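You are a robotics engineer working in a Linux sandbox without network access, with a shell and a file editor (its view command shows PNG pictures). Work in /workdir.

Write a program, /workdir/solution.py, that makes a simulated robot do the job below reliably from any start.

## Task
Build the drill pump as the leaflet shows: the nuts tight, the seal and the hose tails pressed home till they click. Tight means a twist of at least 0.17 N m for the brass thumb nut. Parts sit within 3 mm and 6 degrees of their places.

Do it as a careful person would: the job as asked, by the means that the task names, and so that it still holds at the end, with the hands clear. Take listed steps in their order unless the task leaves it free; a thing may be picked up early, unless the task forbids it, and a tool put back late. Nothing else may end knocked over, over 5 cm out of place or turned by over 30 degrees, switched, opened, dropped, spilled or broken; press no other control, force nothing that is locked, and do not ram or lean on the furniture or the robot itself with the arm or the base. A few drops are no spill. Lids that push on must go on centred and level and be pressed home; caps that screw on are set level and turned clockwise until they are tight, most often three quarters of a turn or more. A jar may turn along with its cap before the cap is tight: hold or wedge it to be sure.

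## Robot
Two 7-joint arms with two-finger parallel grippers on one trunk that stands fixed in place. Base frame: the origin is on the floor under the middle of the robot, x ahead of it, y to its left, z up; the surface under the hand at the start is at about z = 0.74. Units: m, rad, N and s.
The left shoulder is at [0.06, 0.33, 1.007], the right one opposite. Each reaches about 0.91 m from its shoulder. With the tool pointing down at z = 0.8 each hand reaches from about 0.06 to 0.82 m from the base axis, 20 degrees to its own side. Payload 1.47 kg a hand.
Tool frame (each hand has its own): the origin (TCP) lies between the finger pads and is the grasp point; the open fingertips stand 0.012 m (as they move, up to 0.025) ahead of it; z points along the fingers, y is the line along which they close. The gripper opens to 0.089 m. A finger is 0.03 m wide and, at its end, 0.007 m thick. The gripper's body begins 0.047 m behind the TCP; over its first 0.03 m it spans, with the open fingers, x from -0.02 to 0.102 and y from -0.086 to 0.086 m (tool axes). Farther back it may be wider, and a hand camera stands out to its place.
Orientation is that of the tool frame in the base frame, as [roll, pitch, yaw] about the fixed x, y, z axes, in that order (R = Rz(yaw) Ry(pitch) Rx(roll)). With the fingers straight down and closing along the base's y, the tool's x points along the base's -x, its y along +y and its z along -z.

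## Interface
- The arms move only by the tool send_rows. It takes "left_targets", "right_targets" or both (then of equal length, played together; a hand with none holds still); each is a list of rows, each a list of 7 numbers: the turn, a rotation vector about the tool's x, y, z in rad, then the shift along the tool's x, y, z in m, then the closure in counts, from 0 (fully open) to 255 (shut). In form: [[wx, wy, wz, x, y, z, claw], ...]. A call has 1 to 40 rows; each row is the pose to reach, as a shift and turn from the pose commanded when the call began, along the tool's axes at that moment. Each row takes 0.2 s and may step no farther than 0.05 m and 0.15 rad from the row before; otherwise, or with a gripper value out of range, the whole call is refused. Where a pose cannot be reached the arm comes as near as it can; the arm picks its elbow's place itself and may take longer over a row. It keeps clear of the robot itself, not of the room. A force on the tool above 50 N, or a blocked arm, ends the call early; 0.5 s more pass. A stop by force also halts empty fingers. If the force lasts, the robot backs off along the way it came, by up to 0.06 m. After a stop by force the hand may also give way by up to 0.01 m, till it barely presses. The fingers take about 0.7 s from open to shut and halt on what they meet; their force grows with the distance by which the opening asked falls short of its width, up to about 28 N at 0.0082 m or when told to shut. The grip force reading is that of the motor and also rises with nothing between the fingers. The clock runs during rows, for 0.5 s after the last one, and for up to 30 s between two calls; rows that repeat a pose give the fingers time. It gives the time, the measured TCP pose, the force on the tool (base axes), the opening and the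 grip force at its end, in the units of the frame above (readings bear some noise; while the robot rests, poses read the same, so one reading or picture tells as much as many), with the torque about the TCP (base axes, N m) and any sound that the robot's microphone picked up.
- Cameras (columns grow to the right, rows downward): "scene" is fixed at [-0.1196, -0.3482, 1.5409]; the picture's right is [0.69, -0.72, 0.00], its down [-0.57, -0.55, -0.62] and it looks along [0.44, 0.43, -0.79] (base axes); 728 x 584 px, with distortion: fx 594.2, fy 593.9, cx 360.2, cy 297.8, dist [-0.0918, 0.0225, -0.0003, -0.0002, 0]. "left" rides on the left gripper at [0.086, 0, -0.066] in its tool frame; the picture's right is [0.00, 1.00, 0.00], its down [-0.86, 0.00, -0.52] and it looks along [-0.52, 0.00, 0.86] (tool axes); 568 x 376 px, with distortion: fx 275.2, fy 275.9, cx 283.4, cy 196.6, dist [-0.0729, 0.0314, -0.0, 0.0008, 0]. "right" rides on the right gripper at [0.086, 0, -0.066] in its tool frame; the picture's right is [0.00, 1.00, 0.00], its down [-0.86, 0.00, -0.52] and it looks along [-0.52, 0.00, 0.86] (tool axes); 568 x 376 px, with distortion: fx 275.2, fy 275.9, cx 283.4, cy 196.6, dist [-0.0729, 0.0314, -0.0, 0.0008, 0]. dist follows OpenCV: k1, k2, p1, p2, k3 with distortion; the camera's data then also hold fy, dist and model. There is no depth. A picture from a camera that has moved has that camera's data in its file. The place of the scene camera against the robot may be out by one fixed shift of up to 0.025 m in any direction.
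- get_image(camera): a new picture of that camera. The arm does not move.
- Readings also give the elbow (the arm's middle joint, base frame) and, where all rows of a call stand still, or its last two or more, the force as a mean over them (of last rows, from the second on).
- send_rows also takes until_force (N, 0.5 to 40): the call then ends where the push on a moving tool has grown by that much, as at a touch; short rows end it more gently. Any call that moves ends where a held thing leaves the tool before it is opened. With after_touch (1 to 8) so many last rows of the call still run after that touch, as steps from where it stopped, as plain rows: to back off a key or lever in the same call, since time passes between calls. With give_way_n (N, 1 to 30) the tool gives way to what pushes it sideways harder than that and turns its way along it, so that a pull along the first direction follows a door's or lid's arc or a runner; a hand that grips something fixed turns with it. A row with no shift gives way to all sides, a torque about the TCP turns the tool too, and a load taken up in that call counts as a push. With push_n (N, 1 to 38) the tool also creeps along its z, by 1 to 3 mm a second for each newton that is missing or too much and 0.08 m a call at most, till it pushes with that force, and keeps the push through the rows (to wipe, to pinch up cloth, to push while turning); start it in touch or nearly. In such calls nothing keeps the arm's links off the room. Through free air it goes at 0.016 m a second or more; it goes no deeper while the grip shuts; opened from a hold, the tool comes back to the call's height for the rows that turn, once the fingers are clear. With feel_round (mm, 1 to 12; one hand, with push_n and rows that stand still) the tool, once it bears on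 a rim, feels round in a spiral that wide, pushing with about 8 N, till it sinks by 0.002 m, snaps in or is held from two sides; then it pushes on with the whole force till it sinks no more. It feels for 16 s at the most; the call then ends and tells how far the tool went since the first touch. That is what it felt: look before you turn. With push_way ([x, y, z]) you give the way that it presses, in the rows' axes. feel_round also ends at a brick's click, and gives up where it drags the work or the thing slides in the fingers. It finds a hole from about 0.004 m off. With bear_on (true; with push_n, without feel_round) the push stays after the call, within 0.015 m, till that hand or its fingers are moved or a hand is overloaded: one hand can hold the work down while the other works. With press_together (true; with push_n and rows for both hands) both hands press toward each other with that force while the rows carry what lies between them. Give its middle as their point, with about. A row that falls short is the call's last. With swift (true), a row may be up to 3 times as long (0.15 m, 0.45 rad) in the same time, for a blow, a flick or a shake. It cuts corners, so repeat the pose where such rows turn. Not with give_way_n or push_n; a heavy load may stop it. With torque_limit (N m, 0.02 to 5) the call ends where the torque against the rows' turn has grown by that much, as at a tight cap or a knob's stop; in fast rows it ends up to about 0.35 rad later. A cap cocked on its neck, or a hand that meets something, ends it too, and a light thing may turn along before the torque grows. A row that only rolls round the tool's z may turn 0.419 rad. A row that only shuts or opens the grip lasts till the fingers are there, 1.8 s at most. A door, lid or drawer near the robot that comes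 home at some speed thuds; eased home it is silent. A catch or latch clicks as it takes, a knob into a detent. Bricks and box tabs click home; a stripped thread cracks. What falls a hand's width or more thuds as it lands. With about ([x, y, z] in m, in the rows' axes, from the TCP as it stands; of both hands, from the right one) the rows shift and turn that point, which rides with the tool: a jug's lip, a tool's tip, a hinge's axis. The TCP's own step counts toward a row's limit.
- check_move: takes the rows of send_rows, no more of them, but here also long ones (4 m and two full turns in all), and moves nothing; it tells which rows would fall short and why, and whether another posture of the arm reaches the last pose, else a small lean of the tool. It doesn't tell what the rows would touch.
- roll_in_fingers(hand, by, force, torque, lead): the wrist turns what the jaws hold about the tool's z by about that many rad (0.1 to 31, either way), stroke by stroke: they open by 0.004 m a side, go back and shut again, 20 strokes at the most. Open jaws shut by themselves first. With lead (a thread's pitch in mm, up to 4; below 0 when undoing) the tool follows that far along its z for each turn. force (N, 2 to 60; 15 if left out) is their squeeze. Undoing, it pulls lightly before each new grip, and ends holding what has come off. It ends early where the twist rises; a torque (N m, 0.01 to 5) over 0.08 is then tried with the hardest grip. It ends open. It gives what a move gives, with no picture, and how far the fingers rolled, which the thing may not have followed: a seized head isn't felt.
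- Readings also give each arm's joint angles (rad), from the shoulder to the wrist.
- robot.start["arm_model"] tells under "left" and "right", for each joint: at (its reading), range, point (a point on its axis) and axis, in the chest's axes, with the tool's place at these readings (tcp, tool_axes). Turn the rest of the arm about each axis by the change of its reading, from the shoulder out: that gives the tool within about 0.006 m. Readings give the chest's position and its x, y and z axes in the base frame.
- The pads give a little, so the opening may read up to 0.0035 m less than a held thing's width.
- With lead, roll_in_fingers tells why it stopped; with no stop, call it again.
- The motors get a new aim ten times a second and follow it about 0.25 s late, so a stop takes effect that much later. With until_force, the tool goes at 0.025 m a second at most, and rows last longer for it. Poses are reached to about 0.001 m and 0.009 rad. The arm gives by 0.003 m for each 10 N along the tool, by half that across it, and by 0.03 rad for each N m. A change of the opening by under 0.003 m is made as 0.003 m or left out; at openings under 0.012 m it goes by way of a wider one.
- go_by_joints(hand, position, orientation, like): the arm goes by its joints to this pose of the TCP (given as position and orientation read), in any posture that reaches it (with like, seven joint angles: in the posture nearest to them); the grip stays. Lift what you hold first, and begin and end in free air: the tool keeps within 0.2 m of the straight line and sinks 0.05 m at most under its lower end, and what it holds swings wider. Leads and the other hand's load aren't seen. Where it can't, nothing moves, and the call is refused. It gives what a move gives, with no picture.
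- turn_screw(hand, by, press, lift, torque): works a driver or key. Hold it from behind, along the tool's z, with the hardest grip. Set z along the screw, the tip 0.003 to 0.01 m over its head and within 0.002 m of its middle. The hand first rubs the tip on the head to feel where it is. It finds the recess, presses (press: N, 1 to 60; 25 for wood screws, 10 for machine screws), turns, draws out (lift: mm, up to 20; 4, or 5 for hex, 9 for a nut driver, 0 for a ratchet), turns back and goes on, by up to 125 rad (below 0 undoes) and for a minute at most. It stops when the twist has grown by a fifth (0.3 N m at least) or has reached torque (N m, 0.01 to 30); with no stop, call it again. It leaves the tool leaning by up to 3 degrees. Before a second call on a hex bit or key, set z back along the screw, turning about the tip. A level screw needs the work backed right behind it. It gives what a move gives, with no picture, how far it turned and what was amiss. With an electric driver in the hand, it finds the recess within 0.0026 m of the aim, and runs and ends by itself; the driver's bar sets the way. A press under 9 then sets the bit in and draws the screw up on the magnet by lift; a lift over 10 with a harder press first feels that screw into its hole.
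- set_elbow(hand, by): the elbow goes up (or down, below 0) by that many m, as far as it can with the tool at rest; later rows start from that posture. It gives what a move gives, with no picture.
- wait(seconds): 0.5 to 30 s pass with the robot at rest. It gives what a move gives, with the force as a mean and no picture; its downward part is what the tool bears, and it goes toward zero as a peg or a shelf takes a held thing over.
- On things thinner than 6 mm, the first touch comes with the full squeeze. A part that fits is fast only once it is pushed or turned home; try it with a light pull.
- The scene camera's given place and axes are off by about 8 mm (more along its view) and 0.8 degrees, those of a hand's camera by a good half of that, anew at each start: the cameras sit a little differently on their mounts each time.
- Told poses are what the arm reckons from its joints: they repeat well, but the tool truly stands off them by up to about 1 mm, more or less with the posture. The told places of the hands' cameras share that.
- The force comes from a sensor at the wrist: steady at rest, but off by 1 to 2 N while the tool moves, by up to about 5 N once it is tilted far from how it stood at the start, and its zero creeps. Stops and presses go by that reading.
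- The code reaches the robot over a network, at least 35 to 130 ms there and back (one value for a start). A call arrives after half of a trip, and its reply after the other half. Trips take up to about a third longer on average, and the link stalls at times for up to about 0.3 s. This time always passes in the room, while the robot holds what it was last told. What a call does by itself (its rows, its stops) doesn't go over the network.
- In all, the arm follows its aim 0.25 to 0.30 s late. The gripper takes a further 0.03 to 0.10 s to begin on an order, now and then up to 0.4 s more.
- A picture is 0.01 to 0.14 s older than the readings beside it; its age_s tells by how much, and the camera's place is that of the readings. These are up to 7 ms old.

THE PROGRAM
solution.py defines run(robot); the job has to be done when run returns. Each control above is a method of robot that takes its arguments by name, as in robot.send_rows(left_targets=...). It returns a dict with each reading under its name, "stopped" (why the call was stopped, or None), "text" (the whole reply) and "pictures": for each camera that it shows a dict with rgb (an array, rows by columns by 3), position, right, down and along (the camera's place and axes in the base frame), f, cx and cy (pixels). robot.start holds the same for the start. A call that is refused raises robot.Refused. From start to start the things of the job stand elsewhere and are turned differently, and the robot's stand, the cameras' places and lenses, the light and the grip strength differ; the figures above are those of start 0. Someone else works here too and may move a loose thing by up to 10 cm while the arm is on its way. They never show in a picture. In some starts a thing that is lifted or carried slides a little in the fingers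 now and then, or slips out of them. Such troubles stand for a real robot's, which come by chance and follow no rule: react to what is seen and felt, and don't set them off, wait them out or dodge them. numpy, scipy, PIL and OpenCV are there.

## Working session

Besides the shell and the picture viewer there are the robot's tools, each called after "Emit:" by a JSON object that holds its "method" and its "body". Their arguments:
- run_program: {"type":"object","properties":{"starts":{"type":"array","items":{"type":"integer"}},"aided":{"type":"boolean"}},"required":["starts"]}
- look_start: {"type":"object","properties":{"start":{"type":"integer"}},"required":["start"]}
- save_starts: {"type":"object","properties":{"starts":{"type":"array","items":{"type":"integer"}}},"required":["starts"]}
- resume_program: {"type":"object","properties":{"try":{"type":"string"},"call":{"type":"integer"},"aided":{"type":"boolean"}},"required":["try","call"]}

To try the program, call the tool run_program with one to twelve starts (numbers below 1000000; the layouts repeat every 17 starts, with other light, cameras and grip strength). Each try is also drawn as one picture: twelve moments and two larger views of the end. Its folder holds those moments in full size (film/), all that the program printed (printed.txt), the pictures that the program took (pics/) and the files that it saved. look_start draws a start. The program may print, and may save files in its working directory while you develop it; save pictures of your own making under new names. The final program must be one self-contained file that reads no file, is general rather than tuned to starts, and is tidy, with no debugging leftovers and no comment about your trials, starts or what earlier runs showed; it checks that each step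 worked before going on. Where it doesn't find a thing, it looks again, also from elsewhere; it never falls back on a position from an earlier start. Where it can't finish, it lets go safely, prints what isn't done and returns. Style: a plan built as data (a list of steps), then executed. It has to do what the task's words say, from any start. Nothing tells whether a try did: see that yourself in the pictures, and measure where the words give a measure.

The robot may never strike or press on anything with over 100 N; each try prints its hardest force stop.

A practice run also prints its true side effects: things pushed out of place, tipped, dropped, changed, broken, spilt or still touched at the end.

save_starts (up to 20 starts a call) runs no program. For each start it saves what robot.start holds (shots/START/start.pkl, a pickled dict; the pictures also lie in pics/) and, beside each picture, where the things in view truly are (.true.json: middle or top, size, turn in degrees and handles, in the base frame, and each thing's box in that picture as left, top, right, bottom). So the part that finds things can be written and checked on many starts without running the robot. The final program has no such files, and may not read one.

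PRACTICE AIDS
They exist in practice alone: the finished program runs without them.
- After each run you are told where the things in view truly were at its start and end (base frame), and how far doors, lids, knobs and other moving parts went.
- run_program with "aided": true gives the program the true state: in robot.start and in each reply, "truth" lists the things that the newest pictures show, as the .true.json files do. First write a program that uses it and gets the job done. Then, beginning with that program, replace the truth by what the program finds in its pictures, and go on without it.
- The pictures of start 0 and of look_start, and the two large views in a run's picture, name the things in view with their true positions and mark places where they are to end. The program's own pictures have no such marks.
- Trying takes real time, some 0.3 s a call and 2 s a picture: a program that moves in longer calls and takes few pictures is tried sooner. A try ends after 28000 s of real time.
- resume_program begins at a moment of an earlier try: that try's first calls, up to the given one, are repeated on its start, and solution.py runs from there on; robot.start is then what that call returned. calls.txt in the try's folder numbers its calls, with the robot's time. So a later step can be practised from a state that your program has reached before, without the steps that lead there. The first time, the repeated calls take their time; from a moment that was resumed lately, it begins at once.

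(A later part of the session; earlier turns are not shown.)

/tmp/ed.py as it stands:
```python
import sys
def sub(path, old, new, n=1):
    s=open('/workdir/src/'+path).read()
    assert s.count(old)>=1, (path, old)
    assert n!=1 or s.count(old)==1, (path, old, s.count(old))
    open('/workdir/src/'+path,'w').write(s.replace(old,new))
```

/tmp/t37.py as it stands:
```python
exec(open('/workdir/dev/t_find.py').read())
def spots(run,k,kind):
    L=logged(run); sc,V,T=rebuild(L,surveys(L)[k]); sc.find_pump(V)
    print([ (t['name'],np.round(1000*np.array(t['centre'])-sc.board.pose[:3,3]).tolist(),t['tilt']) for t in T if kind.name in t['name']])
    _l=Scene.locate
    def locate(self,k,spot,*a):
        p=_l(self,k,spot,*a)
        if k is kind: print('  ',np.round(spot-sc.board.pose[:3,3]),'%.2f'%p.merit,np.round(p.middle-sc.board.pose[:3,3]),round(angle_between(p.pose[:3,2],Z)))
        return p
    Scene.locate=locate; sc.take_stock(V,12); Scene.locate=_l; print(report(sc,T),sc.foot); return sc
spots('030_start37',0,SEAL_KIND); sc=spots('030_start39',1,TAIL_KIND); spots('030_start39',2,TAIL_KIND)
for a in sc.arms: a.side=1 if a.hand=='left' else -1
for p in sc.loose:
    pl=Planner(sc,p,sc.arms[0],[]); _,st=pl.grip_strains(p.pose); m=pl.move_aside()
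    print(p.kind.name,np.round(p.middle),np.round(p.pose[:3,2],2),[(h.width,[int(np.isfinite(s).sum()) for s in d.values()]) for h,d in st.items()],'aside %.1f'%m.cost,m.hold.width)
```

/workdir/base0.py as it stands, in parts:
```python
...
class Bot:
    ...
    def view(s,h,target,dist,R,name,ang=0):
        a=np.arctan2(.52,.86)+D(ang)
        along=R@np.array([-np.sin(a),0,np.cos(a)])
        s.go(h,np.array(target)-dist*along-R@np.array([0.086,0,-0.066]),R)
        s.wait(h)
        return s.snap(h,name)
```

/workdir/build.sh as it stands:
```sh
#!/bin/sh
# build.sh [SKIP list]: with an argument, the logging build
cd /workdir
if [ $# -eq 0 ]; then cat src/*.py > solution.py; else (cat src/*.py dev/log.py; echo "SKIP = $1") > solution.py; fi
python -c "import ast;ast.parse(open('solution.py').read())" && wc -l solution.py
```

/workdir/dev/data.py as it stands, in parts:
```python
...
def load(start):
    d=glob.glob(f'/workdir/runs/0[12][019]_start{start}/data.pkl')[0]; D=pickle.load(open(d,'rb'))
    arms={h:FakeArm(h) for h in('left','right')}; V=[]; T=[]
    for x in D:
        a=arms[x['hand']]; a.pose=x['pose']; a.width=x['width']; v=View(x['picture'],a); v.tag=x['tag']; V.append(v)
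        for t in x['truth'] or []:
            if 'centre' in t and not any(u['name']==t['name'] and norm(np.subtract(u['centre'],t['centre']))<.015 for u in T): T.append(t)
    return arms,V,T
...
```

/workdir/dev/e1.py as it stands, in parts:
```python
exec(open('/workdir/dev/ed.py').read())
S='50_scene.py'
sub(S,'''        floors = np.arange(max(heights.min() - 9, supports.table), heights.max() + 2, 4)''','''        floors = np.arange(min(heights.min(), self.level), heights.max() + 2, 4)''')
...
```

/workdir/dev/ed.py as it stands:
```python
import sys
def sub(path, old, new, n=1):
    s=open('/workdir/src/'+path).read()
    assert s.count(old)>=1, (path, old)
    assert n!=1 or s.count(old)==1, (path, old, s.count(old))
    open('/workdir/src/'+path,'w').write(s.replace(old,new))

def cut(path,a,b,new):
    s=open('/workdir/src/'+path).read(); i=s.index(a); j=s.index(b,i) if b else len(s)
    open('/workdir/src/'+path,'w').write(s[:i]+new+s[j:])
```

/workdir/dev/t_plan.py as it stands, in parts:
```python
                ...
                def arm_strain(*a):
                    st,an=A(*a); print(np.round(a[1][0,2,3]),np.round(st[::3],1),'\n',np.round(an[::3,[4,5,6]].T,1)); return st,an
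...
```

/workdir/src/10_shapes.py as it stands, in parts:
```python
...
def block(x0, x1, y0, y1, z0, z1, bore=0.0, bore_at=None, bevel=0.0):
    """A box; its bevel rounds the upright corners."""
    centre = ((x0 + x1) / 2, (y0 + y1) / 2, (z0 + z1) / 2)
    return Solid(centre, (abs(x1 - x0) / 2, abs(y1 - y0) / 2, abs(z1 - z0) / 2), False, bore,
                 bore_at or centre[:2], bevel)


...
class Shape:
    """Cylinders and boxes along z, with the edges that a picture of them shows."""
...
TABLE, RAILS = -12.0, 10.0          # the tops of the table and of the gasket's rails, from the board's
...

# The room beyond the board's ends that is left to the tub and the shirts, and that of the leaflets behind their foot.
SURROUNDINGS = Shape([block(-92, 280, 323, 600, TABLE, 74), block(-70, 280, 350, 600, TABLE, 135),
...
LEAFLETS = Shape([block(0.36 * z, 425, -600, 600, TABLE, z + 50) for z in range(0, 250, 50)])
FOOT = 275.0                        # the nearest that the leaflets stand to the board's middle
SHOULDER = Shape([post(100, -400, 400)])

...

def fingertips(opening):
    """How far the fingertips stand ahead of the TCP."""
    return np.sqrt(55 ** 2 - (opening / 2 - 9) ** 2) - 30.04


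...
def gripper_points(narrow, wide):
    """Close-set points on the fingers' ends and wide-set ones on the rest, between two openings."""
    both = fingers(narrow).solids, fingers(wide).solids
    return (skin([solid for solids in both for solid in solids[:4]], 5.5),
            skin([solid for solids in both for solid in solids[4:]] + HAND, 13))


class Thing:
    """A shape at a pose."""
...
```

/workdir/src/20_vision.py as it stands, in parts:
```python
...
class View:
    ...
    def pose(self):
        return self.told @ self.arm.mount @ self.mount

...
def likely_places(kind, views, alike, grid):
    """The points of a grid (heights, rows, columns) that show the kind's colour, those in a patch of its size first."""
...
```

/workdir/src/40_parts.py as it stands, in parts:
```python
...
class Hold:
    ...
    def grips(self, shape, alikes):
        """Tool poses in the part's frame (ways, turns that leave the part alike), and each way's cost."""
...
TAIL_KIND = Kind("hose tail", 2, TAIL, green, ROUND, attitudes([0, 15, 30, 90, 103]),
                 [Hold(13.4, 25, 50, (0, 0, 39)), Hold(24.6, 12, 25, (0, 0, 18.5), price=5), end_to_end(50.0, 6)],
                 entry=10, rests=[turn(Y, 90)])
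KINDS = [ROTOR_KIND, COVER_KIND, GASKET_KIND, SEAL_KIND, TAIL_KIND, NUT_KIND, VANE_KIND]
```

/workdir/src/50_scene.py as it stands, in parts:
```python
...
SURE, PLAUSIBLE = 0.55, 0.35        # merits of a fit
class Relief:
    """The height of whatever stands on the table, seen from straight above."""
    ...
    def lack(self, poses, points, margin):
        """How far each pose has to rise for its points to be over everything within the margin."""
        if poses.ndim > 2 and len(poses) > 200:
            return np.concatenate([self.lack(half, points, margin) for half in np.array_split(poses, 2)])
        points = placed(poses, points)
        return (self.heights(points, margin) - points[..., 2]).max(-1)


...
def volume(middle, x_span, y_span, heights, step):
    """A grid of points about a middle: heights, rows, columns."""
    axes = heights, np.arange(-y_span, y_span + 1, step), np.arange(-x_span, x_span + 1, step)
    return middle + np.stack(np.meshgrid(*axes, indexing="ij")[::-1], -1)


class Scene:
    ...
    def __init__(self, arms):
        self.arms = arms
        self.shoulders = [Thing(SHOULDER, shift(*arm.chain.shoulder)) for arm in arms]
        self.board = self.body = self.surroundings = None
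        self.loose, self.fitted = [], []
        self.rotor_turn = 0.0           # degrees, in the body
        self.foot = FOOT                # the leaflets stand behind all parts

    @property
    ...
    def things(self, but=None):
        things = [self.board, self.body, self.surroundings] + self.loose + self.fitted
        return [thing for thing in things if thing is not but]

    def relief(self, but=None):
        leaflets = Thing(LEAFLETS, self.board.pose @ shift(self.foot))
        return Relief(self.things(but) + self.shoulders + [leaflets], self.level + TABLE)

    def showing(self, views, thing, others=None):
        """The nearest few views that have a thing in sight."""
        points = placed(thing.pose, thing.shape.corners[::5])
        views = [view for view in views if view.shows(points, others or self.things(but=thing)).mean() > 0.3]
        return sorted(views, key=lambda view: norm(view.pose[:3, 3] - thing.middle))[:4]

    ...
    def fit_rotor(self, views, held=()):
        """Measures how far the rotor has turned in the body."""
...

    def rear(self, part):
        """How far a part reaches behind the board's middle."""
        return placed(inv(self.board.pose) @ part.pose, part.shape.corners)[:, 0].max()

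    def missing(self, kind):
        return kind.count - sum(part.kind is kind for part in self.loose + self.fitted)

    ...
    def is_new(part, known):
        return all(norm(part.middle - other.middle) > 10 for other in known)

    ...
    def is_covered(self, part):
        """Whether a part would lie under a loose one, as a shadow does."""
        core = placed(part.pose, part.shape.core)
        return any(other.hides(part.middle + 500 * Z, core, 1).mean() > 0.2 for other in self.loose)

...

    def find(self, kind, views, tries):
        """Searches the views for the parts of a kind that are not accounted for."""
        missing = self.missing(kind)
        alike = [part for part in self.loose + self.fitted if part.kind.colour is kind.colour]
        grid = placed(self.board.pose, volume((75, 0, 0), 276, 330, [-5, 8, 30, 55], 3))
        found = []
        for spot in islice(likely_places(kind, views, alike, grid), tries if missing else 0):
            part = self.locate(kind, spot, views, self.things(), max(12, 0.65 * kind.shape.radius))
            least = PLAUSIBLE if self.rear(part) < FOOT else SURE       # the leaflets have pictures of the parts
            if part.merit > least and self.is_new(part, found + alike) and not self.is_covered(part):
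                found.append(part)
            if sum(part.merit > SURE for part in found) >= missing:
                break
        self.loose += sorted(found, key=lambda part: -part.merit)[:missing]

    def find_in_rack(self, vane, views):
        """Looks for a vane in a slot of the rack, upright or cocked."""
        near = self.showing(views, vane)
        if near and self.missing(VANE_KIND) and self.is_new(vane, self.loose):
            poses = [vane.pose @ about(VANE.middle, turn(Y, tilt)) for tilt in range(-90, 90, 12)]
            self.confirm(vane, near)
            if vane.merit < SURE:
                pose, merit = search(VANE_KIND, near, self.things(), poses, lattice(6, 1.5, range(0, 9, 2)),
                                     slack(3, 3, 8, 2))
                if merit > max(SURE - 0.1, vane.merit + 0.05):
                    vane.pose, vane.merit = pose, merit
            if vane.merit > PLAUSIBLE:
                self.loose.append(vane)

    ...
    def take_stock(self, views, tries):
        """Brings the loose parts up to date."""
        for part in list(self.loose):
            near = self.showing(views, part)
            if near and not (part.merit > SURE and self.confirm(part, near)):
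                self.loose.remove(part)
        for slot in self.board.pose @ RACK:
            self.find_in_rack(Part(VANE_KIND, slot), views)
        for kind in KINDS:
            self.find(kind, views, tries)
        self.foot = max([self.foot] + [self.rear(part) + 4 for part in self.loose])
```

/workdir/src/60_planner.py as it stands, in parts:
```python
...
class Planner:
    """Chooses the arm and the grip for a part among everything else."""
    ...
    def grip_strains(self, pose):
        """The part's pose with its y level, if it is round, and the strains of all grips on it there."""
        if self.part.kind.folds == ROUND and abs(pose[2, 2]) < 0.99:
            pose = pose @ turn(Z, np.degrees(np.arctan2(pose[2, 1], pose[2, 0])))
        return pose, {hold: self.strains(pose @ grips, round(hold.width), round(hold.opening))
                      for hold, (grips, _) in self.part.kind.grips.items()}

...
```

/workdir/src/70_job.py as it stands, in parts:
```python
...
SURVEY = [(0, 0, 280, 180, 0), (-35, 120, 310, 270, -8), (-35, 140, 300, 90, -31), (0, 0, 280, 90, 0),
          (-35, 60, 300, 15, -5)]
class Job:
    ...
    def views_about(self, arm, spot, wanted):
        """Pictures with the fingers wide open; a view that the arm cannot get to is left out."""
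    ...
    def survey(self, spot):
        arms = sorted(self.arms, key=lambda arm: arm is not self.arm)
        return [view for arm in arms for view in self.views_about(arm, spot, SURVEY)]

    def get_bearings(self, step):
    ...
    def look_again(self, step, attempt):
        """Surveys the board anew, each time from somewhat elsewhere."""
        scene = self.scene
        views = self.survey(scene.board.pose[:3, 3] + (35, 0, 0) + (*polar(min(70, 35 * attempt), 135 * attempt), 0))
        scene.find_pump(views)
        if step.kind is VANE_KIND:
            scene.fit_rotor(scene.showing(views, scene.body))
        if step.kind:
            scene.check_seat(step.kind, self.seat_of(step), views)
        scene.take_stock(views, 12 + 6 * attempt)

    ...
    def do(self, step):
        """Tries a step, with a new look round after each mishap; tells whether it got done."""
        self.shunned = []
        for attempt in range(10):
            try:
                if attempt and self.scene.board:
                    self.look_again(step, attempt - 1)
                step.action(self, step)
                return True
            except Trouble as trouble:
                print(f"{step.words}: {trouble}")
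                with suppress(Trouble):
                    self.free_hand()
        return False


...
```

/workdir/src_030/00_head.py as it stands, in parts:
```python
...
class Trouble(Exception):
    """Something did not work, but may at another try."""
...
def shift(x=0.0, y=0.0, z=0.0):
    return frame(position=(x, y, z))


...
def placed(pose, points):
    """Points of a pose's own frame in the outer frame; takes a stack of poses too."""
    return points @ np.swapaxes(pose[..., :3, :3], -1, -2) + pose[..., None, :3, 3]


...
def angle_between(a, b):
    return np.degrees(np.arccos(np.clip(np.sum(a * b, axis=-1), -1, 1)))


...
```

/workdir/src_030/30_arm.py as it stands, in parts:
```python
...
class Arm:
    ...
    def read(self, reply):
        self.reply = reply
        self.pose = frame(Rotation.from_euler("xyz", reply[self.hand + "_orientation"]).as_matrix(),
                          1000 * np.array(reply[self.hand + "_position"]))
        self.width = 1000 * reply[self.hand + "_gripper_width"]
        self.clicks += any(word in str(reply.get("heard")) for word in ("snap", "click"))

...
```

```bash
cd /workdir; export OMP_NUM_THREADS=1; cat > /tmp/e3.py <<'EOF'
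exec(open('/workdir/dev/ed.py').read())
cut('50_scene.py', "    def find(self, kind, views, tries):", "    def find_in_rack(", '''    def find(self, kind, views, tries, region, least):
        """Searches a region about the board for the parts of a kind that are not accounted for."""
        missing = self.missing(kind)
        alike = [part for part in self.loose + self.fitted if part.kind.colour is kind.colour]
        found = []
        for spot in islice(likely_places(kind, views, alike, placed(self.board.pose, region)), tries if missing else 0):
            part = self.locate(kind, spot, views, self.things(), max(12, 0.65 * kind.shape.radius))
            if part.merit > least and self.is_new(part, found + alike) and not self.is_covered(part):
                found.append(part)
            if sum(part.merit > SURE for part in found) >= missing:
                break
        self.loose += sorted(found, key=lambda part: -part.merit)[:missing]

''')
cut('50_scene.py', "    def rear(self, part):", "    def missing(", "")
cut('50_scene.py', "        for kind in KINDS:\n            self.find(", None, '''        for kind in KINDS:
            self.find(kind, views, tries, volume((40, 0, 0), 240, 330, [-5, 8, 30, 55], 3), PLAUSIBLE)
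        for kind in KINDS:          # among the leaflets' pictures of the parts, only a good fit counts
            self.find(kind, views, tries // 2, volume((310, 0, 0), 45, 330, [0], 3), SURE - 0.07)
        for part in self.loose:
            self.foot = max(self.foot, placed(inv(self.board.pose) @ part.pose, part.shape.corners)[:, 0].max() + 4)
''')
EOF
python /tmp/e3.py; cat >> /tmp/t37.py <<'EOF'
p=sc.loose[-1]; pl=Planner(sc,p,sc.arms[0],[]); pose,st=pl.grip_strains(p.pose)
for h,(g,c) in TAIL_KIND.grips.items():
    F=(pose@g).reshape(-1,4,4); tilt=angle_between(F[:,:3,2],-Z); roll=np.degrees(np.arcsin(abs(F[:,2,1]))); F=F[(tilt<68)&(roll<22)]
    e,r=gripper_points(round(h.width),round(h.opening)); a=pl.relief.lack(F,e,0)<-1.2; b=pl.relief.lack(F,r,8)<-5; s=np.isfinite(arm_strain(sc.arms[1],F,pl.relief)[0])
    print(h.width,len(F),a.sum(),b.sum(),s.sum(),(a&b).sum(),(a&s).sum(),(a&b&s).sum())
EOF
python /tmp/t37.py
```

```text
[('shaft seal', [-41.0, 282.0, 6.0], 0)]
   [ 217. -156.   -5.] 0.31 [ 220. -156.    1.] 100
   [ 223. -177.   -5.] 0.29 [ 217. -165.    2.] 27
   [-95.  -3.   8.] 0.21 [-100.  -10.   17.] 93
   [151. 207.   8.] 0.20 [153. 213.  15.] 36
   [ 238. -282.   -5.] 0.26 [ 225. -286.    3.] 35
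   [  70. -324.   55.] 0.14 [  71. -312.    4.] 41
   [ 160. -330.   -5.] 0.00 [ 160. -330.   -5.] 0
   [-38. 270.   8.] 0.77 [-41. 283.   7.] 0
 275.0
[('hose tail', [325.0, -65.0, -1.0], 102), ('hose tail', [-113.0, -124.0, 12.0], 90)]
   [-119. -129.    8.] 0.61 [-114. -124.   12.] 90
   [ 262. -102.   55.] 0.05 [279. -87.  13.] 32
   [265. -21.  55.] 0.07 [284. -28.  14.] 26
   [ -89. -132.   55.] 0.33 [-108. -127.   12.] 99
   [-101. -105.   30.] 0.61 [-114. -124.   12.] 90
   [253.   6.  55.] 0.04 [268.  -5.  13.] 28
   [-131. -156.   -5.] 0.27 [-117. -137.   25.] 32
   [280. -78.  30.] 0.26 [299. -62.  13.] 28
   [220. -48.  55.] 0.00 [204. -42.   0.] 91
   [-50. -93.  55.] 0.04 [ -39. -109.   12.] 90
   [-104.  -75.   55.] 0.09 [-108.  -92.   14.] 84
   [-149. -132.   -5.] 0.34 [-130. -138.    4.] 113
   [325. -69.   0.] 0.63 [325. -65.   0.] 100
 342.5640740759896
[('hose tail', [324.0, -65.0, -1.0], 102), ('hose tail', [37.0, 74.0, 53.0], 0)]
   [ 262. -102.   55.] 0.06 [281. -86.  13.] 28
   [262. -18.  55.] 0.06 [281. -26.  13.] 31
   [223. -48.  55.] 0.01 [218. -29.   0.] 95
   [250.   9.  55.] 0.03 [263.   3.  19.] 33
   [280. -78.  30.] 0.24 [297. -61.  14.] 25
   [280. -42.  30.] 0.25 [296. -58.  12.] 35
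   [250. -75.  55.] 0.02 [256. -84.  11.] 43
   [322. -69.   0.] 0.56 [323. -65.   0.] 102
 340.724105570434
hose tail [ 274. -154.  765.] [ 0.68  0.73 -0.01] [(13.4, [49, 22]), (24.6, [122, 30]), (50.0, [92, 118])] aside 4.6 50.0
hose tail [713. -95. 753.] [-0.13  0.98 -0.17] [(13.4, [0, 0]), (24.6, [0, 0]), (50.0, [0, 0])] aside inf 13.4
13.4 240 0 0 62 0 0 0
24.6 618 0 0 294 0 0 0
50.0 360 10 69 104 1 8 0
```

```bash
cd /workdir; python - <<'EOF'
import json,glob,numpy as np
for s in range(17):
    T={}
    for f in glob.glob(f'shots/{s}/**/*.true.json',recursive=True):
        d=json.load(open(f)); d=d if isinstance(d,list) else d.get('things',d)
        for t in d: T[t['name']]=t
    b=T['pump parts board']; bc=np.array(b.get('centre') or b.get('top'))
    print(s,[(n[:14],np.round(1000*(np.array(t.get('centre') or t.get('top'))-bc)).tolist(),t.get('yaw'),t.get('tilt'),[round(1000*x) for x in t.get('size',[])]) for n,t in T.items() if 'leaf' in n or 'card' in n or 'tray' in n])
EOF
```

```text
0 []
1 []Traceback (most recent call last):
  File "<stdin>", line 7, in <module>
KeyError: 'pump parts board'
```

```bash
cd /workdir; find shots/0 shots/2 -type f | head -20; python - <<'EOF'
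import json,glob,numpy as np
names=set()
for f in glob.glob('shots/*/**/*.true.json',recursive=True):
    d=json.load(open(f)); d=d if isinstance(d,list) else d.get('things',d)
    for t in d: names.add(t['name'])
print(names)
import pickle
L=pickle.load(open('runs/030_start39/views.pkl','rb'))
print({t['name']:t for x in L for t in x['truth'] if 'pump' not in t['name'] and 'nut' not in t['name']})
EOF
```

```text
shots/0/start.pkl
shots/0/pics/000_scene.png
shots/0/pics/000_left.json
shots/0/pics/000_left.png
shots/0/pics/000_scene.json
shots/0/pics/000_scene.true.json
shots/0/pics/000_right.true.json
shots/0/pics/000_right.png
shots/0/pics/000_left.true.json
shots/0/pics/000_right.json
shots/2/start.pkl
shots/2/pics/000_scene.png
shots/2/pics/000_left.json
shots/2/pics/000_left.png
shots/2/pics/000_scene.json
shots/2/pics/000_scene.true.json
shots/2/pics/000_right.true.json
shots/2/pics/000_right.png
shots/2/pics/000_left.true.json
shots/2/pics/000_right.json
{'pump cover', 'blue work t-shirt', 'hose tail', 'earplug box', 'brass thumb nut', 'chalk reel', 'pump rotor', 'shaft seal', 'pump body', 'pump parts board', 'pump gasket', 'pump vane', 'grey laundry tub'}
{'shaft seal': {'name': 'shaft seal', 'centre': [0.425, -0.033, 0.816], 'size': [0.035, 0.033, 0.013], 'yaw': 52.0, 'tilt': 0, 'foot_top_z': [0.81, 0.823]}, 'hose tail': {'name': 'hose tail', 'centre': [0.427, 0.044, 0.806], 'size': [0.025, 0.025, 0.05], 'yaw': 71.0, 'tilt': 0, 'foot_top_z': [0.781, 0.83]}, 'blue work t-shirt': {'name': 'blue work t-shirt', 'centre': [0.449, 0.406, 0.79], 'corners': [[0.346, 0.311, 0.759], [0.544, 0.326, 0.749], [0.567, 0.452, 0.753], [0.362, 0.493, 0.811]], 'top_z': 0.885, 'own_corners': [[0.406, 0.308, 0.746], [0.425, 0.34, 0.745], [0.489, 0.31, 0.774], [0.474, 0.31, 0.748]],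 'lies_open': 0.12, 'neck': [0.47, 0.465, 0.822]}, 'earplug box': {'name': 'earplug box', 'centre': [0.375, -0.415, 0.791], 'size': [0.05, 0.036, 0.024], 'yaw': -98.0, 'tilt': 0, 'foot_top_z': [0.779, 0.803]}, 'grey laundry tub': {'name': 'grey laundry tub', 'centre': [0.455, 0.41, 0.782], 'size': [0.23, 0.3, 0.085], 'yaw': -90.0, 'tilt': 0, 'foot_top_z': [0.74, 0.825]}, 'chalk reel': {'name': 'chalk reel', 'centre': [0.495, -0.416, 0.794], 'size': [0.078, 0.048, 0.03], 'yaw': -78.0, 'tilt': 0, 'foot_top_z': [0.779, 0.809]}, 'folded blue work t-shirt': {'name': 'folded blue work t-shirt', 'centre': [0.404, -0.499, 0.769], 'size': [0.286, 0.372, 0.02], 'yaw': -89.0, 'tilt': 0, 'foot_top_z': [0.76, 0.779]}}
```

```bash
cd /workdir; export OMP_NUM_THREADS=1; cat > /tmp/e4.py <<'EOF'
exec(open('/workdir/dev/ed.py').read())
cut('10_shapes.py', "# The room beyond the board's ends", "SHOULDER =", '''# The room beyond the board's ends that is left to the tub and the shirts.
SURROUNDINGS = Shape([block(-92, 280, 323, 600, TABLE, 74), block(-70, 280, 350, 600, TABLE, 135),
                      block(-175, 280, -600, -318, TABLE, 60)])
''')
sub('10_shapes.py', '''def fingertips(opening):
''', '''def leaflets(foot, slope):
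    """The room that is left to the leaflets, which lean back from a line behind the board."""
    return Shape([block(foot + slope * z, 700, -600, 600, TABLE, TABLE + 1.3 * z + 5)
                  for z in (0, 5, 11, 19, 29, 42, 59, 81, 110, 148, 197)])


def fingertips(opening):
''')
sub('50_scene.py', '''        leaflets = Thing(LEAFLETS, self.board.pose @ shift(self.foot))
        return Relief(self.things(but) + self.shoulders + [leaflets], self.level + TABLE)
''', '''        return Relief(self.things(but) + self.shoulders + [Thing(self.leaflets, self.board.pose)], self.level + TABLE)
''')
sub('50_scene.py', '''        self.foot = FOOT                # the leaflets stand behind all parts
''', '''        self.leaflets = leaflets(272, 0.36)
''')
cut('50_scene.py', "        for part in self.loose:\n            self.foot", None, '''        for part in self.loose:     # the leaflets stand behind even a part that has rolled far
            x, _, z = placed(inv(self.board.pose) @ part.pose, part.shape.corners).T
            if x.max() > 265:
                self.leaflets = leaflets(max(272, (x - 0.7 * (z - TABLE)).max() + 3), 0.7)
''')
EOF
python /tmp/e4.py; sed -i 's/,sc.foot)/)/; s/^spots(.030_start37.,0,SEAL_KIND); //; s/; spots(.030_start39.,2,TAIL_KIND)//; s/if k is kind: print/if 0: print/' /tmp/t37.py; python /tmp/t37.py
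```

```text
[('hose tail', [325.0, -65.0, -1.0], 102), ('hose tail', [-113.0, -124.0, 12.0], 90)]

hose tail [ 274. -154.  765.] [ 0.68  0.73 -0.01] [(13.4, [49, 22]), (24.6, [122, 30]), (50.0, [92, 118])] aside 4.6 50.0
hose tail [713. -95. 753.] [-0.13  0.98 -0.17] [(13.4, [0, 0]), (24.6, [0, 0]), (50.0, [4, 6])] aside 9.0 50.0
13.4 240 0 18 62 0 0 0
24.6 618 0 0 294 0 0 0
50.0 360 30 105 104 10 10 6
```

```bash
cd /workdir; python - <<'EOF'
exec(open('/workdir/dev/ed.py').read())
sub('70_job.py','''            except Trouble as trouble:
                print(f"{step.words}: {trouble}")
''','''            except Trouble as trouble:
                print(f"{step.words}: {trouble}")
''')
sub('70_job.py','''        return [view for arm in arms for view in self.views_about(arm, spot, SURVEY)]
''','''        views = [view for arm in arms for view in self.views_about(arm, spot, SURVEY)]
        if len({view.arm for view in views}) < 2:
            raise Trouble("an arm cannot get over the board")
        return views
''')
sub('70_job.py','''            scene.fit_rotor(scene.showing(views, scene.body))
''','''            scene.fit_rotor(scene.showing(views, scene.body) or views)
''')
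EOF
./build.sh "[]"
```

```text
1867 solution.py
```

Emit:
{"method": "run_program", "body": {"starts": [47,48,49,50,51,52,53,54,55,56,57,58], "aided": true}}

```text
start 47: the program ran to its end; ended at 1176 s after 401 calls; force stops 0; side effects: none; picture: runs/031_start47/film.png
truly, at the start (base frame, m): pump rotor middle [0.544, 0.237, 0.791], turned 136.0 degrees; pump vane middle [0.39, 0.32, 0.764], turned 0.0 degrees; pump vane middle [0.39, 0.275, 0.764], turned 0.0 degrees; pump vane middle [0.39, 0.23, 0.764], turned 0.0 degrees; pump vane middle [0.39, 0.185, 0.764], turned 0.0 degrees; pump gasket middle [0.577, -0.135, 0.763], turned -90.0 degrees; pump cover middle [0.658, 0.179, 0.763], turned 171.0 degrees; brass thumb nut middle [0.365, 0.121, 0.761], turned 143.0 degrees; brass thumb nut middle [0.396, -0.063, 0.761], turned 5.0 degrees; brass thumb nut middle [0.416, 0.035, 0.761], turned -60.0 degrees; shaft seal middle [0.328, 0.272, 0.758], turned 93.0 degrees; hose tail middle [0.358, 0.073, 0.764], turned 43.0 degrees; hose tail middle [0.491, -0.13, 0.764], turned 53.0 degrees; blue work t-shirt middle [0.549, 0.506, 0.79], its own corners (two of the hem, then the upper outer ends) [[0.506, 0.408, 0.746], [0.525, 0.44, 0.745], [0.589, 0.41, 0.774], [0.574, 0.41, 0.748]], the middle of its top edge [0.57, 0.565, 0.822], 12% lying open; grey laundry tub middle [0.555, 0.51, 0.782], turned -90.0 degrees; earplug box middle [0.475, -0.315, 0.791], turned -98.0 degrees
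truly, at the end (base frame, m): pump rotor middle [0.521, 0.075, 0.798], turned -180.0 degrees; pump gasket middle [0.517, 0.081, 0.794], turned 31.0 degrees; pump cover middle [0.517, 0.08, 0.806], turned 31.0 degrees; brass thumb nut middle [0.499, 0.034, 0.811], turned -135.0 degrees; brass thumb nut middle [0.567, 0.076, 0.811], turned -4.0 degrees; brass thumb nut middle [0.497, 0.114, 0.811], turned -79.0 degrees; shaft seal middle [0.521, 0.074, 0.816], turned -164.0 degrees; hose tail middle [0.519, 0.151, 0.806], turned 90.0 degrees; hose tail middle [0.523, -0.001, 0.806], turned -95.0 degrees
The pump is built.
real 1512

start 48: the program ran to its end; ended at 1276 s after 454 calls; force stops 0; side effects: none; picture: runs/031_start48/film.png
truly, at the start (base frame, m): pump rotor middle [0.425, 0.22, 0.796], turned -90.0 degrees; pump vane middle [0.34, 0.32, 0.764], turned 0.0 degrees; pump vane middle [0.34, 0.275, 0.764], turned 0.0 degrees; pump vane middle [0.34, 0.23, 0.764], turned 0.0 degrees; pump vane middle [0.34, 0.185, 0.764], turned 0.0 degrees; pump gasket middle [0.527, -0.135, 0.763], turned -90.0 degrees; pump cover middle [0.572, 0.32, 0.763], turned -169.0 degrees; brass thumb nut middle [0.279, -0.029, 0.761], turned 3.0 degrees; brass thumb nut middle [0.289, 0.067, 0.761], turned -161.0 degrees; brass thumb nut middle [0.352, 0.04, 0.761], turned 118.0 degrees; shaft seal middle [0.28, 0.232, 0.758], turned -165.0 degrees; hose tail middle [0.313, -0.174, 0.764], turned 146.0 degrees; hose tail middle [0.579, 0.073, 0.764], turned 113.0 degrees; pump body middle [0.476, 0.07, 0.784], turned -90.0 degrees; blue work t-shirt middle [0.499, 0.507, 0.79], its own corners (two of the hem, then the upper outer ends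) [[0.456, 0.408, 0.746], [0.474, 0.44, 0.745], [0.539, 0.41, 0.774], [0.524, 0.41, 0.748]], the middle of its top edge [0.52, 0.566, 0.822], 12% lying open; pump parts board middle [0.44, 0.07, 0.753], turned -90.0 degrees
truly, at the end (base frame, m): pump rotor middle [0.474, 0.068, 0.798], turned 90.0 degrees; pump gasket middle [0.482, 0.069, 0.794], turned -90.0 degrees; pump cover middle [0.471, 0.075, 0.806], turned 30.0 degrees; brass thumb nut middle [0.452, 0.029, 0.811], turned -4.0 degrees; brass thumb nut middle [0.451, 0.108, 0.811], turned -170.0 degrees; brass thumb nut middle [0.52, 0.069, 0.811], turned -158.0 degrees; shaft seal middle [0.474, 0.069, 0.816], turned -165.0 degrees; hose tail middle [0.474, 0.145, 0.806], turned 125.0 degrees; hose tail middle [0.475, -0.007, 0.806], turned -56.0 degrees
set the cover on: the cover is not down in its seat
set nut 2 on its stud: the thumb nut is not where it was
The pump is built.
real 1502

start 49: the program ran to its end; ended at 1427 s after 533 calls; force stops 0; side effects: none; picture: runs/031_start49/film.png
truly, at the start (base frame, m): pump rotor middle [0.581, -0.131, 0.782], turned 13.0 degrees; pump vane middle [0.29, 0.22, 0.764], turned 0.0 degrees; pump vane middle [0.29, 0.175, 0.764], turned 0.0 degrees; pump vane middle [0.29, 0.13, 0.764], turned 0.0 degrees; pump vane middle [0.29, 0.085, 0.764], turned 0.0 degrees; pump gasket middle [0.477, -0.235, 0.763], turned -90.0 degrees; pump cover middle [0.506, 0.145, 0.763], turned 76.0 degrees; brass thumb nut middle [0.255, -0.051, 0.761], turned 151.0 degrees; brass thumb nut middle [0.53, 0.006, 0.761], turned 7.0 degrees; brass thumb nut middle [0.228, -0.18, 0.761], turned -63.0 degrees; shaft seal middle [0.387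, 0.245, 0.758], turned 100.0 degrees; hose tail middle [0.528, -0.043, 0.764], turned 35.0 degrees; hose tail middle [0.316, -0.029, 0.764], turned 65.0 degrees; blue work t-shirt middle [0.449, 0.407, 0.79], its own corners (two of the hem, then the upper outer ends) [[0.406, 0.308, 0.746], [0.424, 0.34, 0.745], [0.489, 0.31, 0.774], [0.474, 0.31, 0.748]], the middle of its top edge [0.47, 0.466, 0.822], 12% lying open; pump body middle [0.426, -0.03, 0.784], turned -90.0 degrees; grey laundry tub middle [0.455, 0.41, 0.782], turned -90.0 degrees
truly, at the end (base frame, m): pump rotor middle [0.425, -0.031, 0.798], turned 177.0 degrees; pump gasket middle [0.432, -0.031, 0.794], turned -91.0 degrees; pump cover middle [0.422, -0.025, 0.806], turned 29.0 degrees; brass thumb nut middle [0.403, 0.009, 0.811], turned 107.0 degrees; brass thumb nut middle [0.471, -0.032, 0.811], turned -79.0 degrees; brass thumb nut middle [0.402, -0.07, 0.811], turned -149.0 degrees; shaft seal middle [0.425, -0.031, 0.816], turned 147.0 degrees; hose tail middle [0.426, 0.045, 0.806], turned 54.0 degrees; hose tail middle [0.424, -0.107, 0.806], turned -12.0 degrees
set hose tail 2 into its port: the hose tail does not go in
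set hose tail 2 into its port: the hose tail does not go in
The pump is built.
real 1748

start 50: the program ran to its end; ended at 1975 s after 728 calls; force stops 0; side effects: none; picture: runs/031_start50/film.png
truly, at the start (base frame, m): pump rotor middle [0.431, 0.023, 0.791], turned -152.0 degrees; pump vane middle [0.44, 0.22, 0.764], turned 0.0 degrees; pump vane middle [0.44, 0.175, 0.764], turned 0.0 degrees; pump vane middle [0.44, 0.13, 0.764], turned 0.0 degrees; pump vane middle [0.44, 0.085, 0.764], turned 0.0 degrees; pump gasket middle [0.627, -0.235, 0.763], turned -90.0 degrees; pump cover middle [0.656, 0.178, 0.763], turned -136.0 degrees; brass thumb nut middle [0.694, -0.08, 0.761], turned -40.0 degrees; brass thumb nut middle [0.444, -0.053, 0.761], turned 85.0 degrees; brass thumb nut middle [0.381, -0.048, 0.761], turned 14.0 degrees; shaft seal middle [0.684, 0.062, 0.758], turned 117.0 degrees; hose tail middle [0.481, -0.16, 0.764], turned 47.0 degrees; hose tail middle [0.68, 0.001, 0.764], turned -28.0 degrees; pump body middle [0.576, -0.03, 0.784], turned -90.0 degrees; pump parts board middle [0.54, -0.03, 0.753], turned -90.0 degrees; earplug box middle [0.525, -0.415, 0.791], turned -98.0 degrees
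truly, at the end (base frame, m): pump rotor middle [0.575, -0.03, 0.798], turned 180.0 degrees; pump gasket middle [0.572, -0.023, 0.794], turned 30.0 degrees; pump cover middle [0.571, -0.024, 0.806], turned 30.0 degrees; brass thumb nut middle [0.552, -0.069, 0.811], turned -15.0 degrees; brass thumb nut middle [0.621, -0.029, 0.811], turned -135.0 degrees; brass thumb nut middle [0.552, 0.011, 0.811], turned -95.0 degrees; shaft seal middle [0.574, -0.03, 0.816], turned 118.0 degrees; hose tail middle [0.631, 0.001, 0.769], turned -122.0 degrees; hose tail middle [0.575, 0.047, 0.806], turned 26.0 degrees
lay the gasket on: the right arm did not get through: stopped in row 7 (right hand): the held thing left the tool; the commanded pose is now the measured one
set the cover on: the left arm did not get through: stopped in row 3 (left hand): the held thing left the tool; the commanded pose is now the measured one
set hose tail 1 into its port: the left arm did not get through: stopped in row 20 (left hand): the held thing left the tool; the commanded pose is now the measured one
set hose tail 1 into its port: the hose tail is not down in its seat
set hose tail 2 into its port: the hose tail is hemmed in
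set hose tail 2 into its port: the hose tail is hemmed in
set hose tail 2 into its port: the hose tail is hemmed in
set hose tail 2 into its port: the hose tail is hemmed in
set hose tail 2 into its port: the hose tail is hemmed in
set hose tail 2 into its port: the hose tail is hemmed in
set hose tail 2 into its port: the hose tail is hemmed in
set hose tail 2 into its port: the hose tail is hemmed in
set hose tail 2 into its port: the hose tail is hemmed in
set hose tail 2 into its port: the hose tail is hemmed in
Not done: set hose tail 2 into its port; press hose tail 2 home; take the hands away.
real 2291

start 51: the program ran to its end; ended at 1487 s after 494 calls; force stops 0; side effects: none; picture: runs/031_start51/film.png
truly, at the start (base frame, m): pump rotor middle [0.277, -0.025, 0.791], turned 117.0 degrees; pump vane middle [0.29, 0.27, 0.764], turned 0.0 degrees; pump vane middle [0.29, 0.225, 0.764], turned 0.0 degrees; pump vane middle [0.29, 0.18, 0.764], turned 0.0 degrees; pump vane middle [0.29, 0.135, 0.764], turned 0.0 degrees; pump gasket middle [0.477, -0.185, 0.763], turned -90.0 degrees; pump cover middle [0.541, 0.209, 0.763], turned 65.0 degrees; brass thumb nut middle [0.54, -0.031, 0.761], turned 85.0 degrees; brass thumb nut middle [0.581, 0.014, 0.751], turned 97.0 degrees; brass thumb nut middle [0.209, -0.246, 0.751], turned 98.0 degrees; shaft seal middle [0.554, 0.09, 0.758], turned 69.0 degrees; hose tail middle [0.541, -0.075, 0.764], turned 17.0 degrees; hose tail middle [0.298, -0.172, 0.764], turned -110.0 degrees; pump body middle [0.426, 0.02, 0.784], turned -90.0 degrees; pump parts board middle [0.39, 0.02, 0.753], turned -90.0 degrees; earplug box middle [0.375, -0.365, 0.791], turned -98.0 degrees
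truly, at the end (base frame, m): pump rotor middle [0.425, 0.021, 0.798], turned 90.0 degrees; pump gasket middle [0.432, 0.02, 0.794], turned -90.0 degrees; pump cover middle [0.421, 0.014, 0.806], turned 149.0 degrees; brass thumb nut middle [0.471, 0.02, 0.811], turned 124.0 degrees; brass thumb nut middle [0.403, 0.061, 0.811], turned 8.0 degrees; brass thumb nut middle [0.402, -0.019, 0.811], turned 70.0 degrees; shaft seal middle [0.425, 0.02, 0.816], turned -128.0 degrees; hose tail middle [0.425, -0.055, 0.806], turned 17.0 degrees; hose tail middle [0.426, 0.097, 0.806], turned 26.0 degrees
The pump is built.
real 1833

start 52: the program ran to its end; ended at 1233 s after 447 calls; force stops 0; side effects: none; picture: runs/031_start52/film.png
truly, at the start (base frame, m): pump rotor middle [0.302, 0.107, 0.779], turned 17.0 degrees; pump vane middle [0.39, 0.32, 0.764], turned 0.0 degrees; pump vane middle [0.39, 0.275, 0.764], turned 0.0 degrees; pump vane middle [0.39, 0.23, 0.764], turned 0.0 degrees; pump vane middle [0.39, 0.185, 0.764], turned 0.0 degrees; pump gasket middle [0.577, -0.135, 0.763], turned -90.0 degrees; pump cover middle [0.625, 0.253, 0.763], turned -88.0 degrees; brass thumb nut middle [0.406, -0.169, 0.761], turned -110.0 degrees; brass thumb nut middle [0.67, -0.054, 0.751], turned 92.0 degrees; brass thumb nut middle [0.31, -0.157, 0.751], turned 87.0 degrees; shaft seal middle [0.664, 0.147, 0.754], turned -168.0 degrees; hose tail middle [0.334, -0.13, 0.764], turned -76.0 degrees; hose tail middle [0.304, -0.085, 0.752], turned -144.0 degrees; pump body middle [0.526, 0.07, 0.784], turned -90.0 degrees; pump parts board middle [0.49, 0.07, 0.753], turned -90.0 degrees; earplug box middle [0.475, -0.315, 0.791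], turned -98.0 degrees
truly, at the end (base frame, m): pump rotor middle [0.525, 0.071, 0.798], turned 90.0 degrees; pump gasket middle [0.522, 0.078, 0.794], turned 30.0 degrees; pump cover middle [0.522, 0.077, 0.806], turned 30.0 degrees; brass thumb nut middle [0.571, 0.071, 0.811], turned -62.0 degrees; brass thumb nut middle [0.502, 0.111, 0.811], turned -78.0 degrees; brass thumb nut middle [0.502, 0.031, 0.811], turned -128.0 degrees; shaft seal middle [0.526, 0.071, 0.816], turned -108.0 degrees; hose tail middle [0.525, 0.147, 0.806], turned 135.0 degrees; hose tail middle [0.525, -0.005, 0.806], turned -32.0 degrees
The pump is built.
real 1369

start 53: the program ran to its end; ended at 1188 s after 433 calls; force stops 0; side effects: none; picture: runs/031_start53/film.png
truly, at the start (base frame, m): pump rotor middle [0.439, 0.344, 0.791], turned 119.0 degrees; pump vane middle [0.29, 0.32, 0.764], turned 0.0 degrees; pump vane middle [0.29, 0.275, 0.764], turned 0.0 degrees; pump vane middle [0.29, 0.23, 0.764], turned 0.0 degrees; pump vane middle [0.29, 0.185, 0.764], turned 0.0 degrees; pump gasket middle [0.477, -0.135, 0.763], turned -90.0 degrees; pump cover middle [0.507, 0.231, 0.763], turned -94.0 degrees; brass thumb nut middle [0.208, -0.137, 0.751], turned -91.0 degrees; brass thumb nut middle [0.252, 0.135, 0.761], turned -30.0 degrees; brass thumb nut middle [0.247, 0.01, 0.761], turned -37.0 degrees; shaft seal middle [0.338, 0.334, 0.758], turned -77.0 degrees; hose tail middle [0.321, -0.192, 0.764], turned 75.0 degrees; hose tail middle [0.408, -0.055, 0.764], turned -99.0 degrees; pump body middle [0.426, 0.07, 0.784], turned -90.0 degrees; pump parts board middle [0.39, 0.07, 0.753], turned -90.0 degrees; blue work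 t-shirt middle [0.449, 0.506, 0.79], its own corners (two of the hem, then the upper outer ends) [[0.406, 0.408, 0.746], [0.425, 0.44, 0.745], [0.489, 0.41, 0.774], [0.474, 0.41, 0.748]], the middle of its top edge [0.47, 0.565, 0.822], 12% lying open
truly, at the end (base frame, m): pump rotor middle [0.424, 0.07, 0.798], turned 88.0 degrees; pump gasket middle [0.431, 0.07, 0.794], turned -92.0 degrees; pump cover middle [0.421, 0.077, 0.806], turned 28.0 degrees; brass thumb nut middle [0.4, 0.031, 0.811], turned 111.0 degrees; brass thumb nut middle [0.47, 0.068, 0.811], turned 30.0 degrees; brass thumb nut middle [0.403, 0.111, 0.811], turned 0.0 degrees; shaft seal middle [0.425, 0.07, 0.816], turned -51.0 degrees; hose tail middle [0.421, -0.006, 0.806], turned -118.0 degrees; hose tail middle [0.427, 0.146, 0.806], turned 121.0 degrees
set hose tail 1 into its port: the hose tail is not where it was
The pump is built.
real 1320

start 54: the program ran to its end; ended at 1275 s after 472 calls; force stops 0; side effects: none; picture: runs/031_start54/film.png
truly, at the start (base frame, m): pump rotor middle [0.332, 0.133, 0.791], turned 8.0 degrees; pump vane middle [0.39, 0.17, 0.764], turned 0.0 degrees; pump vane middle [0.39, 0.125, 0.764], turned 0.0 degrees; pump vane middle [0.39, 0.08, 0.764], turned 0.0 degrees; pump vane middle [0.39, 0.035, 0.764], turned 0.0 degrees; pump gasket middle [0.577, -0.285, 0.763], turned -90.0 degrees; pump cover middle [0.632, 0.129, 0.763], turned 130.0 degrees; brass thumb nut middle [0.613, -0.05, 0.761], turned 114.0 degrees; brass thumb nut middle [0.327, -0.24, 0.761], turned -120.0 degrees; brass thumb nut middle [0.327, -0.305, 0.761], turned -3.0 degrees; shaft seal middle [0.449, 0.202, 0.758],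 turned -30.0 degrees; hose tail middle [0.388, -0.085, 0.765], turned -22.0 degrees; hose tail middle [0.717, -0.243, 0.752], turned 14.0 degrees; earplug box middle [0.475, -0.465, 0.791], turned -98.0 degrees; pump body middle [0.526, -0.08, 0.784], turned -90.0 degrees; chalk reel middle [0.595, -0.466, 0.794], turned -78.0 degrees
truly, at the end (base frame, m): pump rotor middle [0.517, -0.073, 0.798], turned -2.0 degrees; pump gasket middle [0.525, -0.074, 0.794], turned -92.0 degrees; pump cover middle [0.514, -0.068, 0.806], turned 28.0 degrees; brass thumb nut middle [0.563, -0.075, 0.811], turned 66.0 degrees; brass thumb nut middle [0.496, -0.033, 0.811], turned -86.0 degrees; brass thumb nut middle [0.493, -0.113, 0.811], turned 0.0 degrees; shaft seal middle [0.517, -0.074, 0.816], turned 45.0 degrees; hose tail middle [0.52, 0.002, 0.806], turned -164.0 degrees; hose tail middle [0.515, -0.15, 0.806], turned 91.0 degrees
set hose tail 2 into its port: the hose tail is not down in its seat
The pump is built.
real 1558

start 55: the program ran to its end; ended at 1171 s after 401 calls; force stops 0; side effects: none; picture: runs/031_start55/film.png
truly, at the start (base frame, m): pump rotor middle [0.532, 0.072, 0.791], turned -107.0 degrees; pump vane middle [0.29, 0.32, 0.764], turned 0.0 degrees; pump vane middle [0.29, 0.275, 0.764], turned 0.0 degrees; pump vane middle [0.29, 0.23, 0.764], turned 0.0 degrees; pump vane middle [0.29, 0.185, 0.764], turned 0.0 degrees; pump gasket middle [0.477, -0.135, 0.763], turned -90.0 degrees; pump cover middle [0.512, 0.269, 0.763], turned -105.0 degrees; brass thumb nut middle [0.554, -0.032, 0.761], turned 151.0 degrees; brass thumb nut middle [0.295, 0.089, 0.761], turned 75.0 degrees; brass thumb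 nut middle [0.209, -0.157, 0.751], turned 89.0 degrees; shaft seal middle [0.356, 0.354, 0.758], turned -142.0 degrees; hose tail middle [0.321, -0.039, 0.764], turned 87.0 degrees; hose tail middle [0.385, -0.108, 0.764], turned 36.0 degrees; chalk reel middle [0.495, -0.316, 0.794], turned -78.0 degrees; earplug box middle [0.375, -0.315, 0.791], turned -98.0 degrees; pump body middle [0.426, 0.07, 0.784], turned -90.0 degrees
truly, at the end (base frame, m): pump rotor middle [0.426, 0.071, 0.798], turned -90.0 degrees; pump gasket middle [0.432, 0.07, 0.794], turned -90.0 degrees; pump cover middle [0.422, 0.065, 0.806], turned 149.0 degrees; brass thumb nut middle [0.471, 0.07, 0.811], turned 134.0 degrees; brass thumb nut middle [0.403, 0.111, 0.811], turned -28.0 degrees; brass thumb nut middle [0.402, 0.031, 0.811], turned -68.0 degrees; shaft seal middle [0.425, 0.071, 0.816], turned -100.0 degrees; hose tail middle [0.425, -0.005, 0.806], turned -33.0 degrees; hose tail middle [0.426, 0.147, 0.806], turned 7.0 degrees
The pump is built.
real 1487

start 56: the program ran to its end; ended at 1225 s after 434 calls; force stops 0; side effects: none; picture: runs/031_start56/film.png
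truly, at the start (base frame, m): pump rotor middle [0.37, 0.167, 0.791], turned -170.0 degrees; pump vane middle [0.29, 0.22, 0.764], turned 0.0 degrees; pump vane middle [0.29, 0.175, 0.764], turned 0.0 degrees; pump vane middle [0.29, 0.13, 0.764], turned 0.0 degrees; pump vane middle [0.29, 0.085, 0.764], turned 0.0 degrees; pump gasket middle [0.477, -0.235, 0.763], turned -90.0 degrees; pump cover middle [0.541, 0.2, 0.763], turned -123.0 degrees; brass thumb nut middle [0.549, -0.076, 0.761], turned -44.0 degrees; brass thumb nut middle [0.272, 0.015, 0.761], turned -105.0 degrees; brass thumb nut middle [0.278, -0.029, 0.761], turned -62.0 degrees; shaft seal middle [0.531, 0.022, 0.758], turned 141.0 degrees; hose tail middle [0.546, -0.136, 0.764], turned 117.0 degrees; hose tail middle [0.28, -0.14, 0.764], turned 47.0 degrees; pump body middle [0.426, -0.03, 0.784], turned -90.0 degrees; blue work t-shirt middle [0.449, 0.407, 0.79], its own corners (two of the hem, then the upper outer ends) [[0.406, 0.308, 0.746], [0.424, 0.34, 0.745], [0.489, 0.31, 0.774], [0.474, 0.31, 0.748]], the middle of its top edge [0.47, 0.466, 0.822], 12% lying open; pump parts board middle [0.39, -0.03, 0.753], turned -90.0 degrees
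truly, at the end (base frame, m): pump rotor middle [0.423, -0.03, 0.798], turned -91.0 degrees; pump cover middle [0.419, -0.036, 0.806], turned 150.0 degrees; brass thumb nut middle [0.469, -0.03, 0.811], turned -113.0 degrees; brass thumb nut middle [0.4, -0.07, 0.811], turned -156.0 degrees; brass thumb nut middle [0.4, 0.01, 0.811], turned -75.0 degrees; shaft seal middle [0.423, -0.03, 0.816], turned -180.0 degrees; hose tail middle [0.423, -0.106, 0.806], turned 42.0 degrees; hose tail middle [0.423, 0.046, 0.806], turned 58.0 degrees
set the cover on: the cover is not where it was
The pump is built.
real 1463

start 57: the program ran to its end; ended at 1209 s after 449 calls; force stops 0; side effects: none; picture: runs/031_start57/film.png
truly, at the start (base frame, m): pump rotor middle [0.328, 0.183, 0.791], turned 9.0 degrees; pump vane middle [0.39, 0.27, 0.764], turned 0.0 degrees; pump vane middle [0.39, 0.225, 0.764], turned 0.0 degrees; pump vane middle [0.39, 0.18, 0.764], turned 0.0 degrees; pump vane middle [0.39, 0.135, 0.764], turned 0.0 degrees; pump gasket middle [0.577, -0.185, 0.763], turned -90.0 degrees; pump cover middle [0.595, 0.262, 0.763], turned 143.0 degrees; brass thumb nut middle [0.651, -0.025, 0.761], turned 55.0 degrees; brass thumb nut middle [0.348, -0.22, 0.761], turned -90.0 degrees; brass thumb nut middle [0.384, -0.006, 0.761], turned 31.0 degrees; shaft seal middle [0.466, 0.295, 0.758], turned 163.0 degrees; hose tail middle [0.419, -0.076, 0.764], turned 1.0 degrees; hose tail middle [0.358, -0.068, 0.764], turned -116.0 degrees; pump body middle [0.526, 0.02, 0.784], turned -90.0 degrees; pump parts board middle [0.49, 0.02, 0.753], turned -90.0 degrees; chalk reel middle [0.595, -0.366, 0.794], turned -78.0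 degrees
truly, at the end (base frame, m): pump rotor middle [0.524, 0.019, 0.798], turned -1.0 degrees; pump gasket middle [0.531, 0.019, 0.794], turned -90.0 degrees; pump cover middle [0.52, 0.013, 0.806], turned 150.0 degrees; brass thumb nut middle [0.5, -0.02, 0.811], turned 43.0 degrees; brass thumb nut middle [0.569, 0.019, 0.811], turned -174.0 degrees; brass thumb nut middle [0.501, 0.059, 0.811], turned -16.0 degrees; shaft seal middle [0.524, 0.02, 0.816], turned 147.0 degrees; hose tail middle [0.523, -0.057, 0.806], turned -11.0 degrees; hose tail middle [0.524, 0.095, 0.806], turned 32.0 degrees
set nut 3 on its stud: the fingers did not get the thumb nut
The pump is built.
real 1458

start 58: the program ran to its end; ended at 1149 s after 430 calls; force stops 0; side effects: none; picture: runs/031_start58/film.png
truly, at the start (base frame, m): pump rotor middle [0.284, 0.138, 0.791], turned 89.0 degrees; pump vane middle [0.34, 0.27, 0.764], turned 0.0 degrees; pump vane middle [0.34, 0.225, 0.764], turned 0.0 degrees; pump vane middle [0.34, 0.18, 0.764], turned 0.0 degrees; pump vane middle [0.34, 0.135, 0.764], turned 0.0 degrees; pump gasket middle [0.527, -0.185, 0.763], turned -90.0 degrees; pump cover middle [0.59, 0.199, 0.763], turned 125.0 degrees; brass thumb nut middle [0.359, 0.1, 0.761], turned -112.0 degrees; brass thumb nut middle [0.281, -0.173, 0.761], turned -2.0 degrees; brass thumb nut middle [0.339, -0.17, 0.761], turned 37.0 degrees; shaft seal middle [0.284, 0.308, 0.755], turned 22.0 degrees; hose tail middle [0.28, -0.064, 0.764], turned 99.0 degrees; hose tail middle [0.312, 0.027, 0.764], turned -80.0 degrees; blue work t-shirt middle [0.499, 0.457, 0.79], its own corners (two of the hem, then the upper outer ends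) [[0.456, 0.358, 0.746], [0.474, 0.39, 0.745], [0.539, 0.36, 0.774], [0.524, 0.36, 0.748]], the middle of its top edge [0.52, 0.516, 0.822], 12% lying open; grey laundry tub middle [0.505, 0.46, 0.782], turned -90.0 degrees; pump body middle [0.476, 0.02, 0.784], turned -90.0 degrees
truly, at the end (base frame, m): pump rotor middle [0.474, 0.02, 0.798], turned 89.0 degrees; pump gasket middle [0.482, 0.021, 0.794], turned -91.0 degrees; pump cover middle [0.471, 0.026, 0.806], turned 29.0 degrees; brass thumb nut middle [0.451, -0.02, 0.811], turned -128.0 degrees; brass thumb nut middle [0.452, 0.06, 0.811], turned -132.0 degrees; brass thumb nut middle [0.52, 0.02, 0.811], turned -46.0 degrees; shaft seal middle [0.474, 0.019, 0.816], turned -146.0 degrees; hose tail middle [0.475, 0.096, 0.806], turned 174.0 degrees; hose tail middle [0.473, -0.056, 0.806], turned -61.0 degrees
set nut 1 on its stud: the right arm did not get through: stopped in row 6 (right hand): the held thing left the tool; the commanded pose is now the measured one
The pump is built.
real 1315
```

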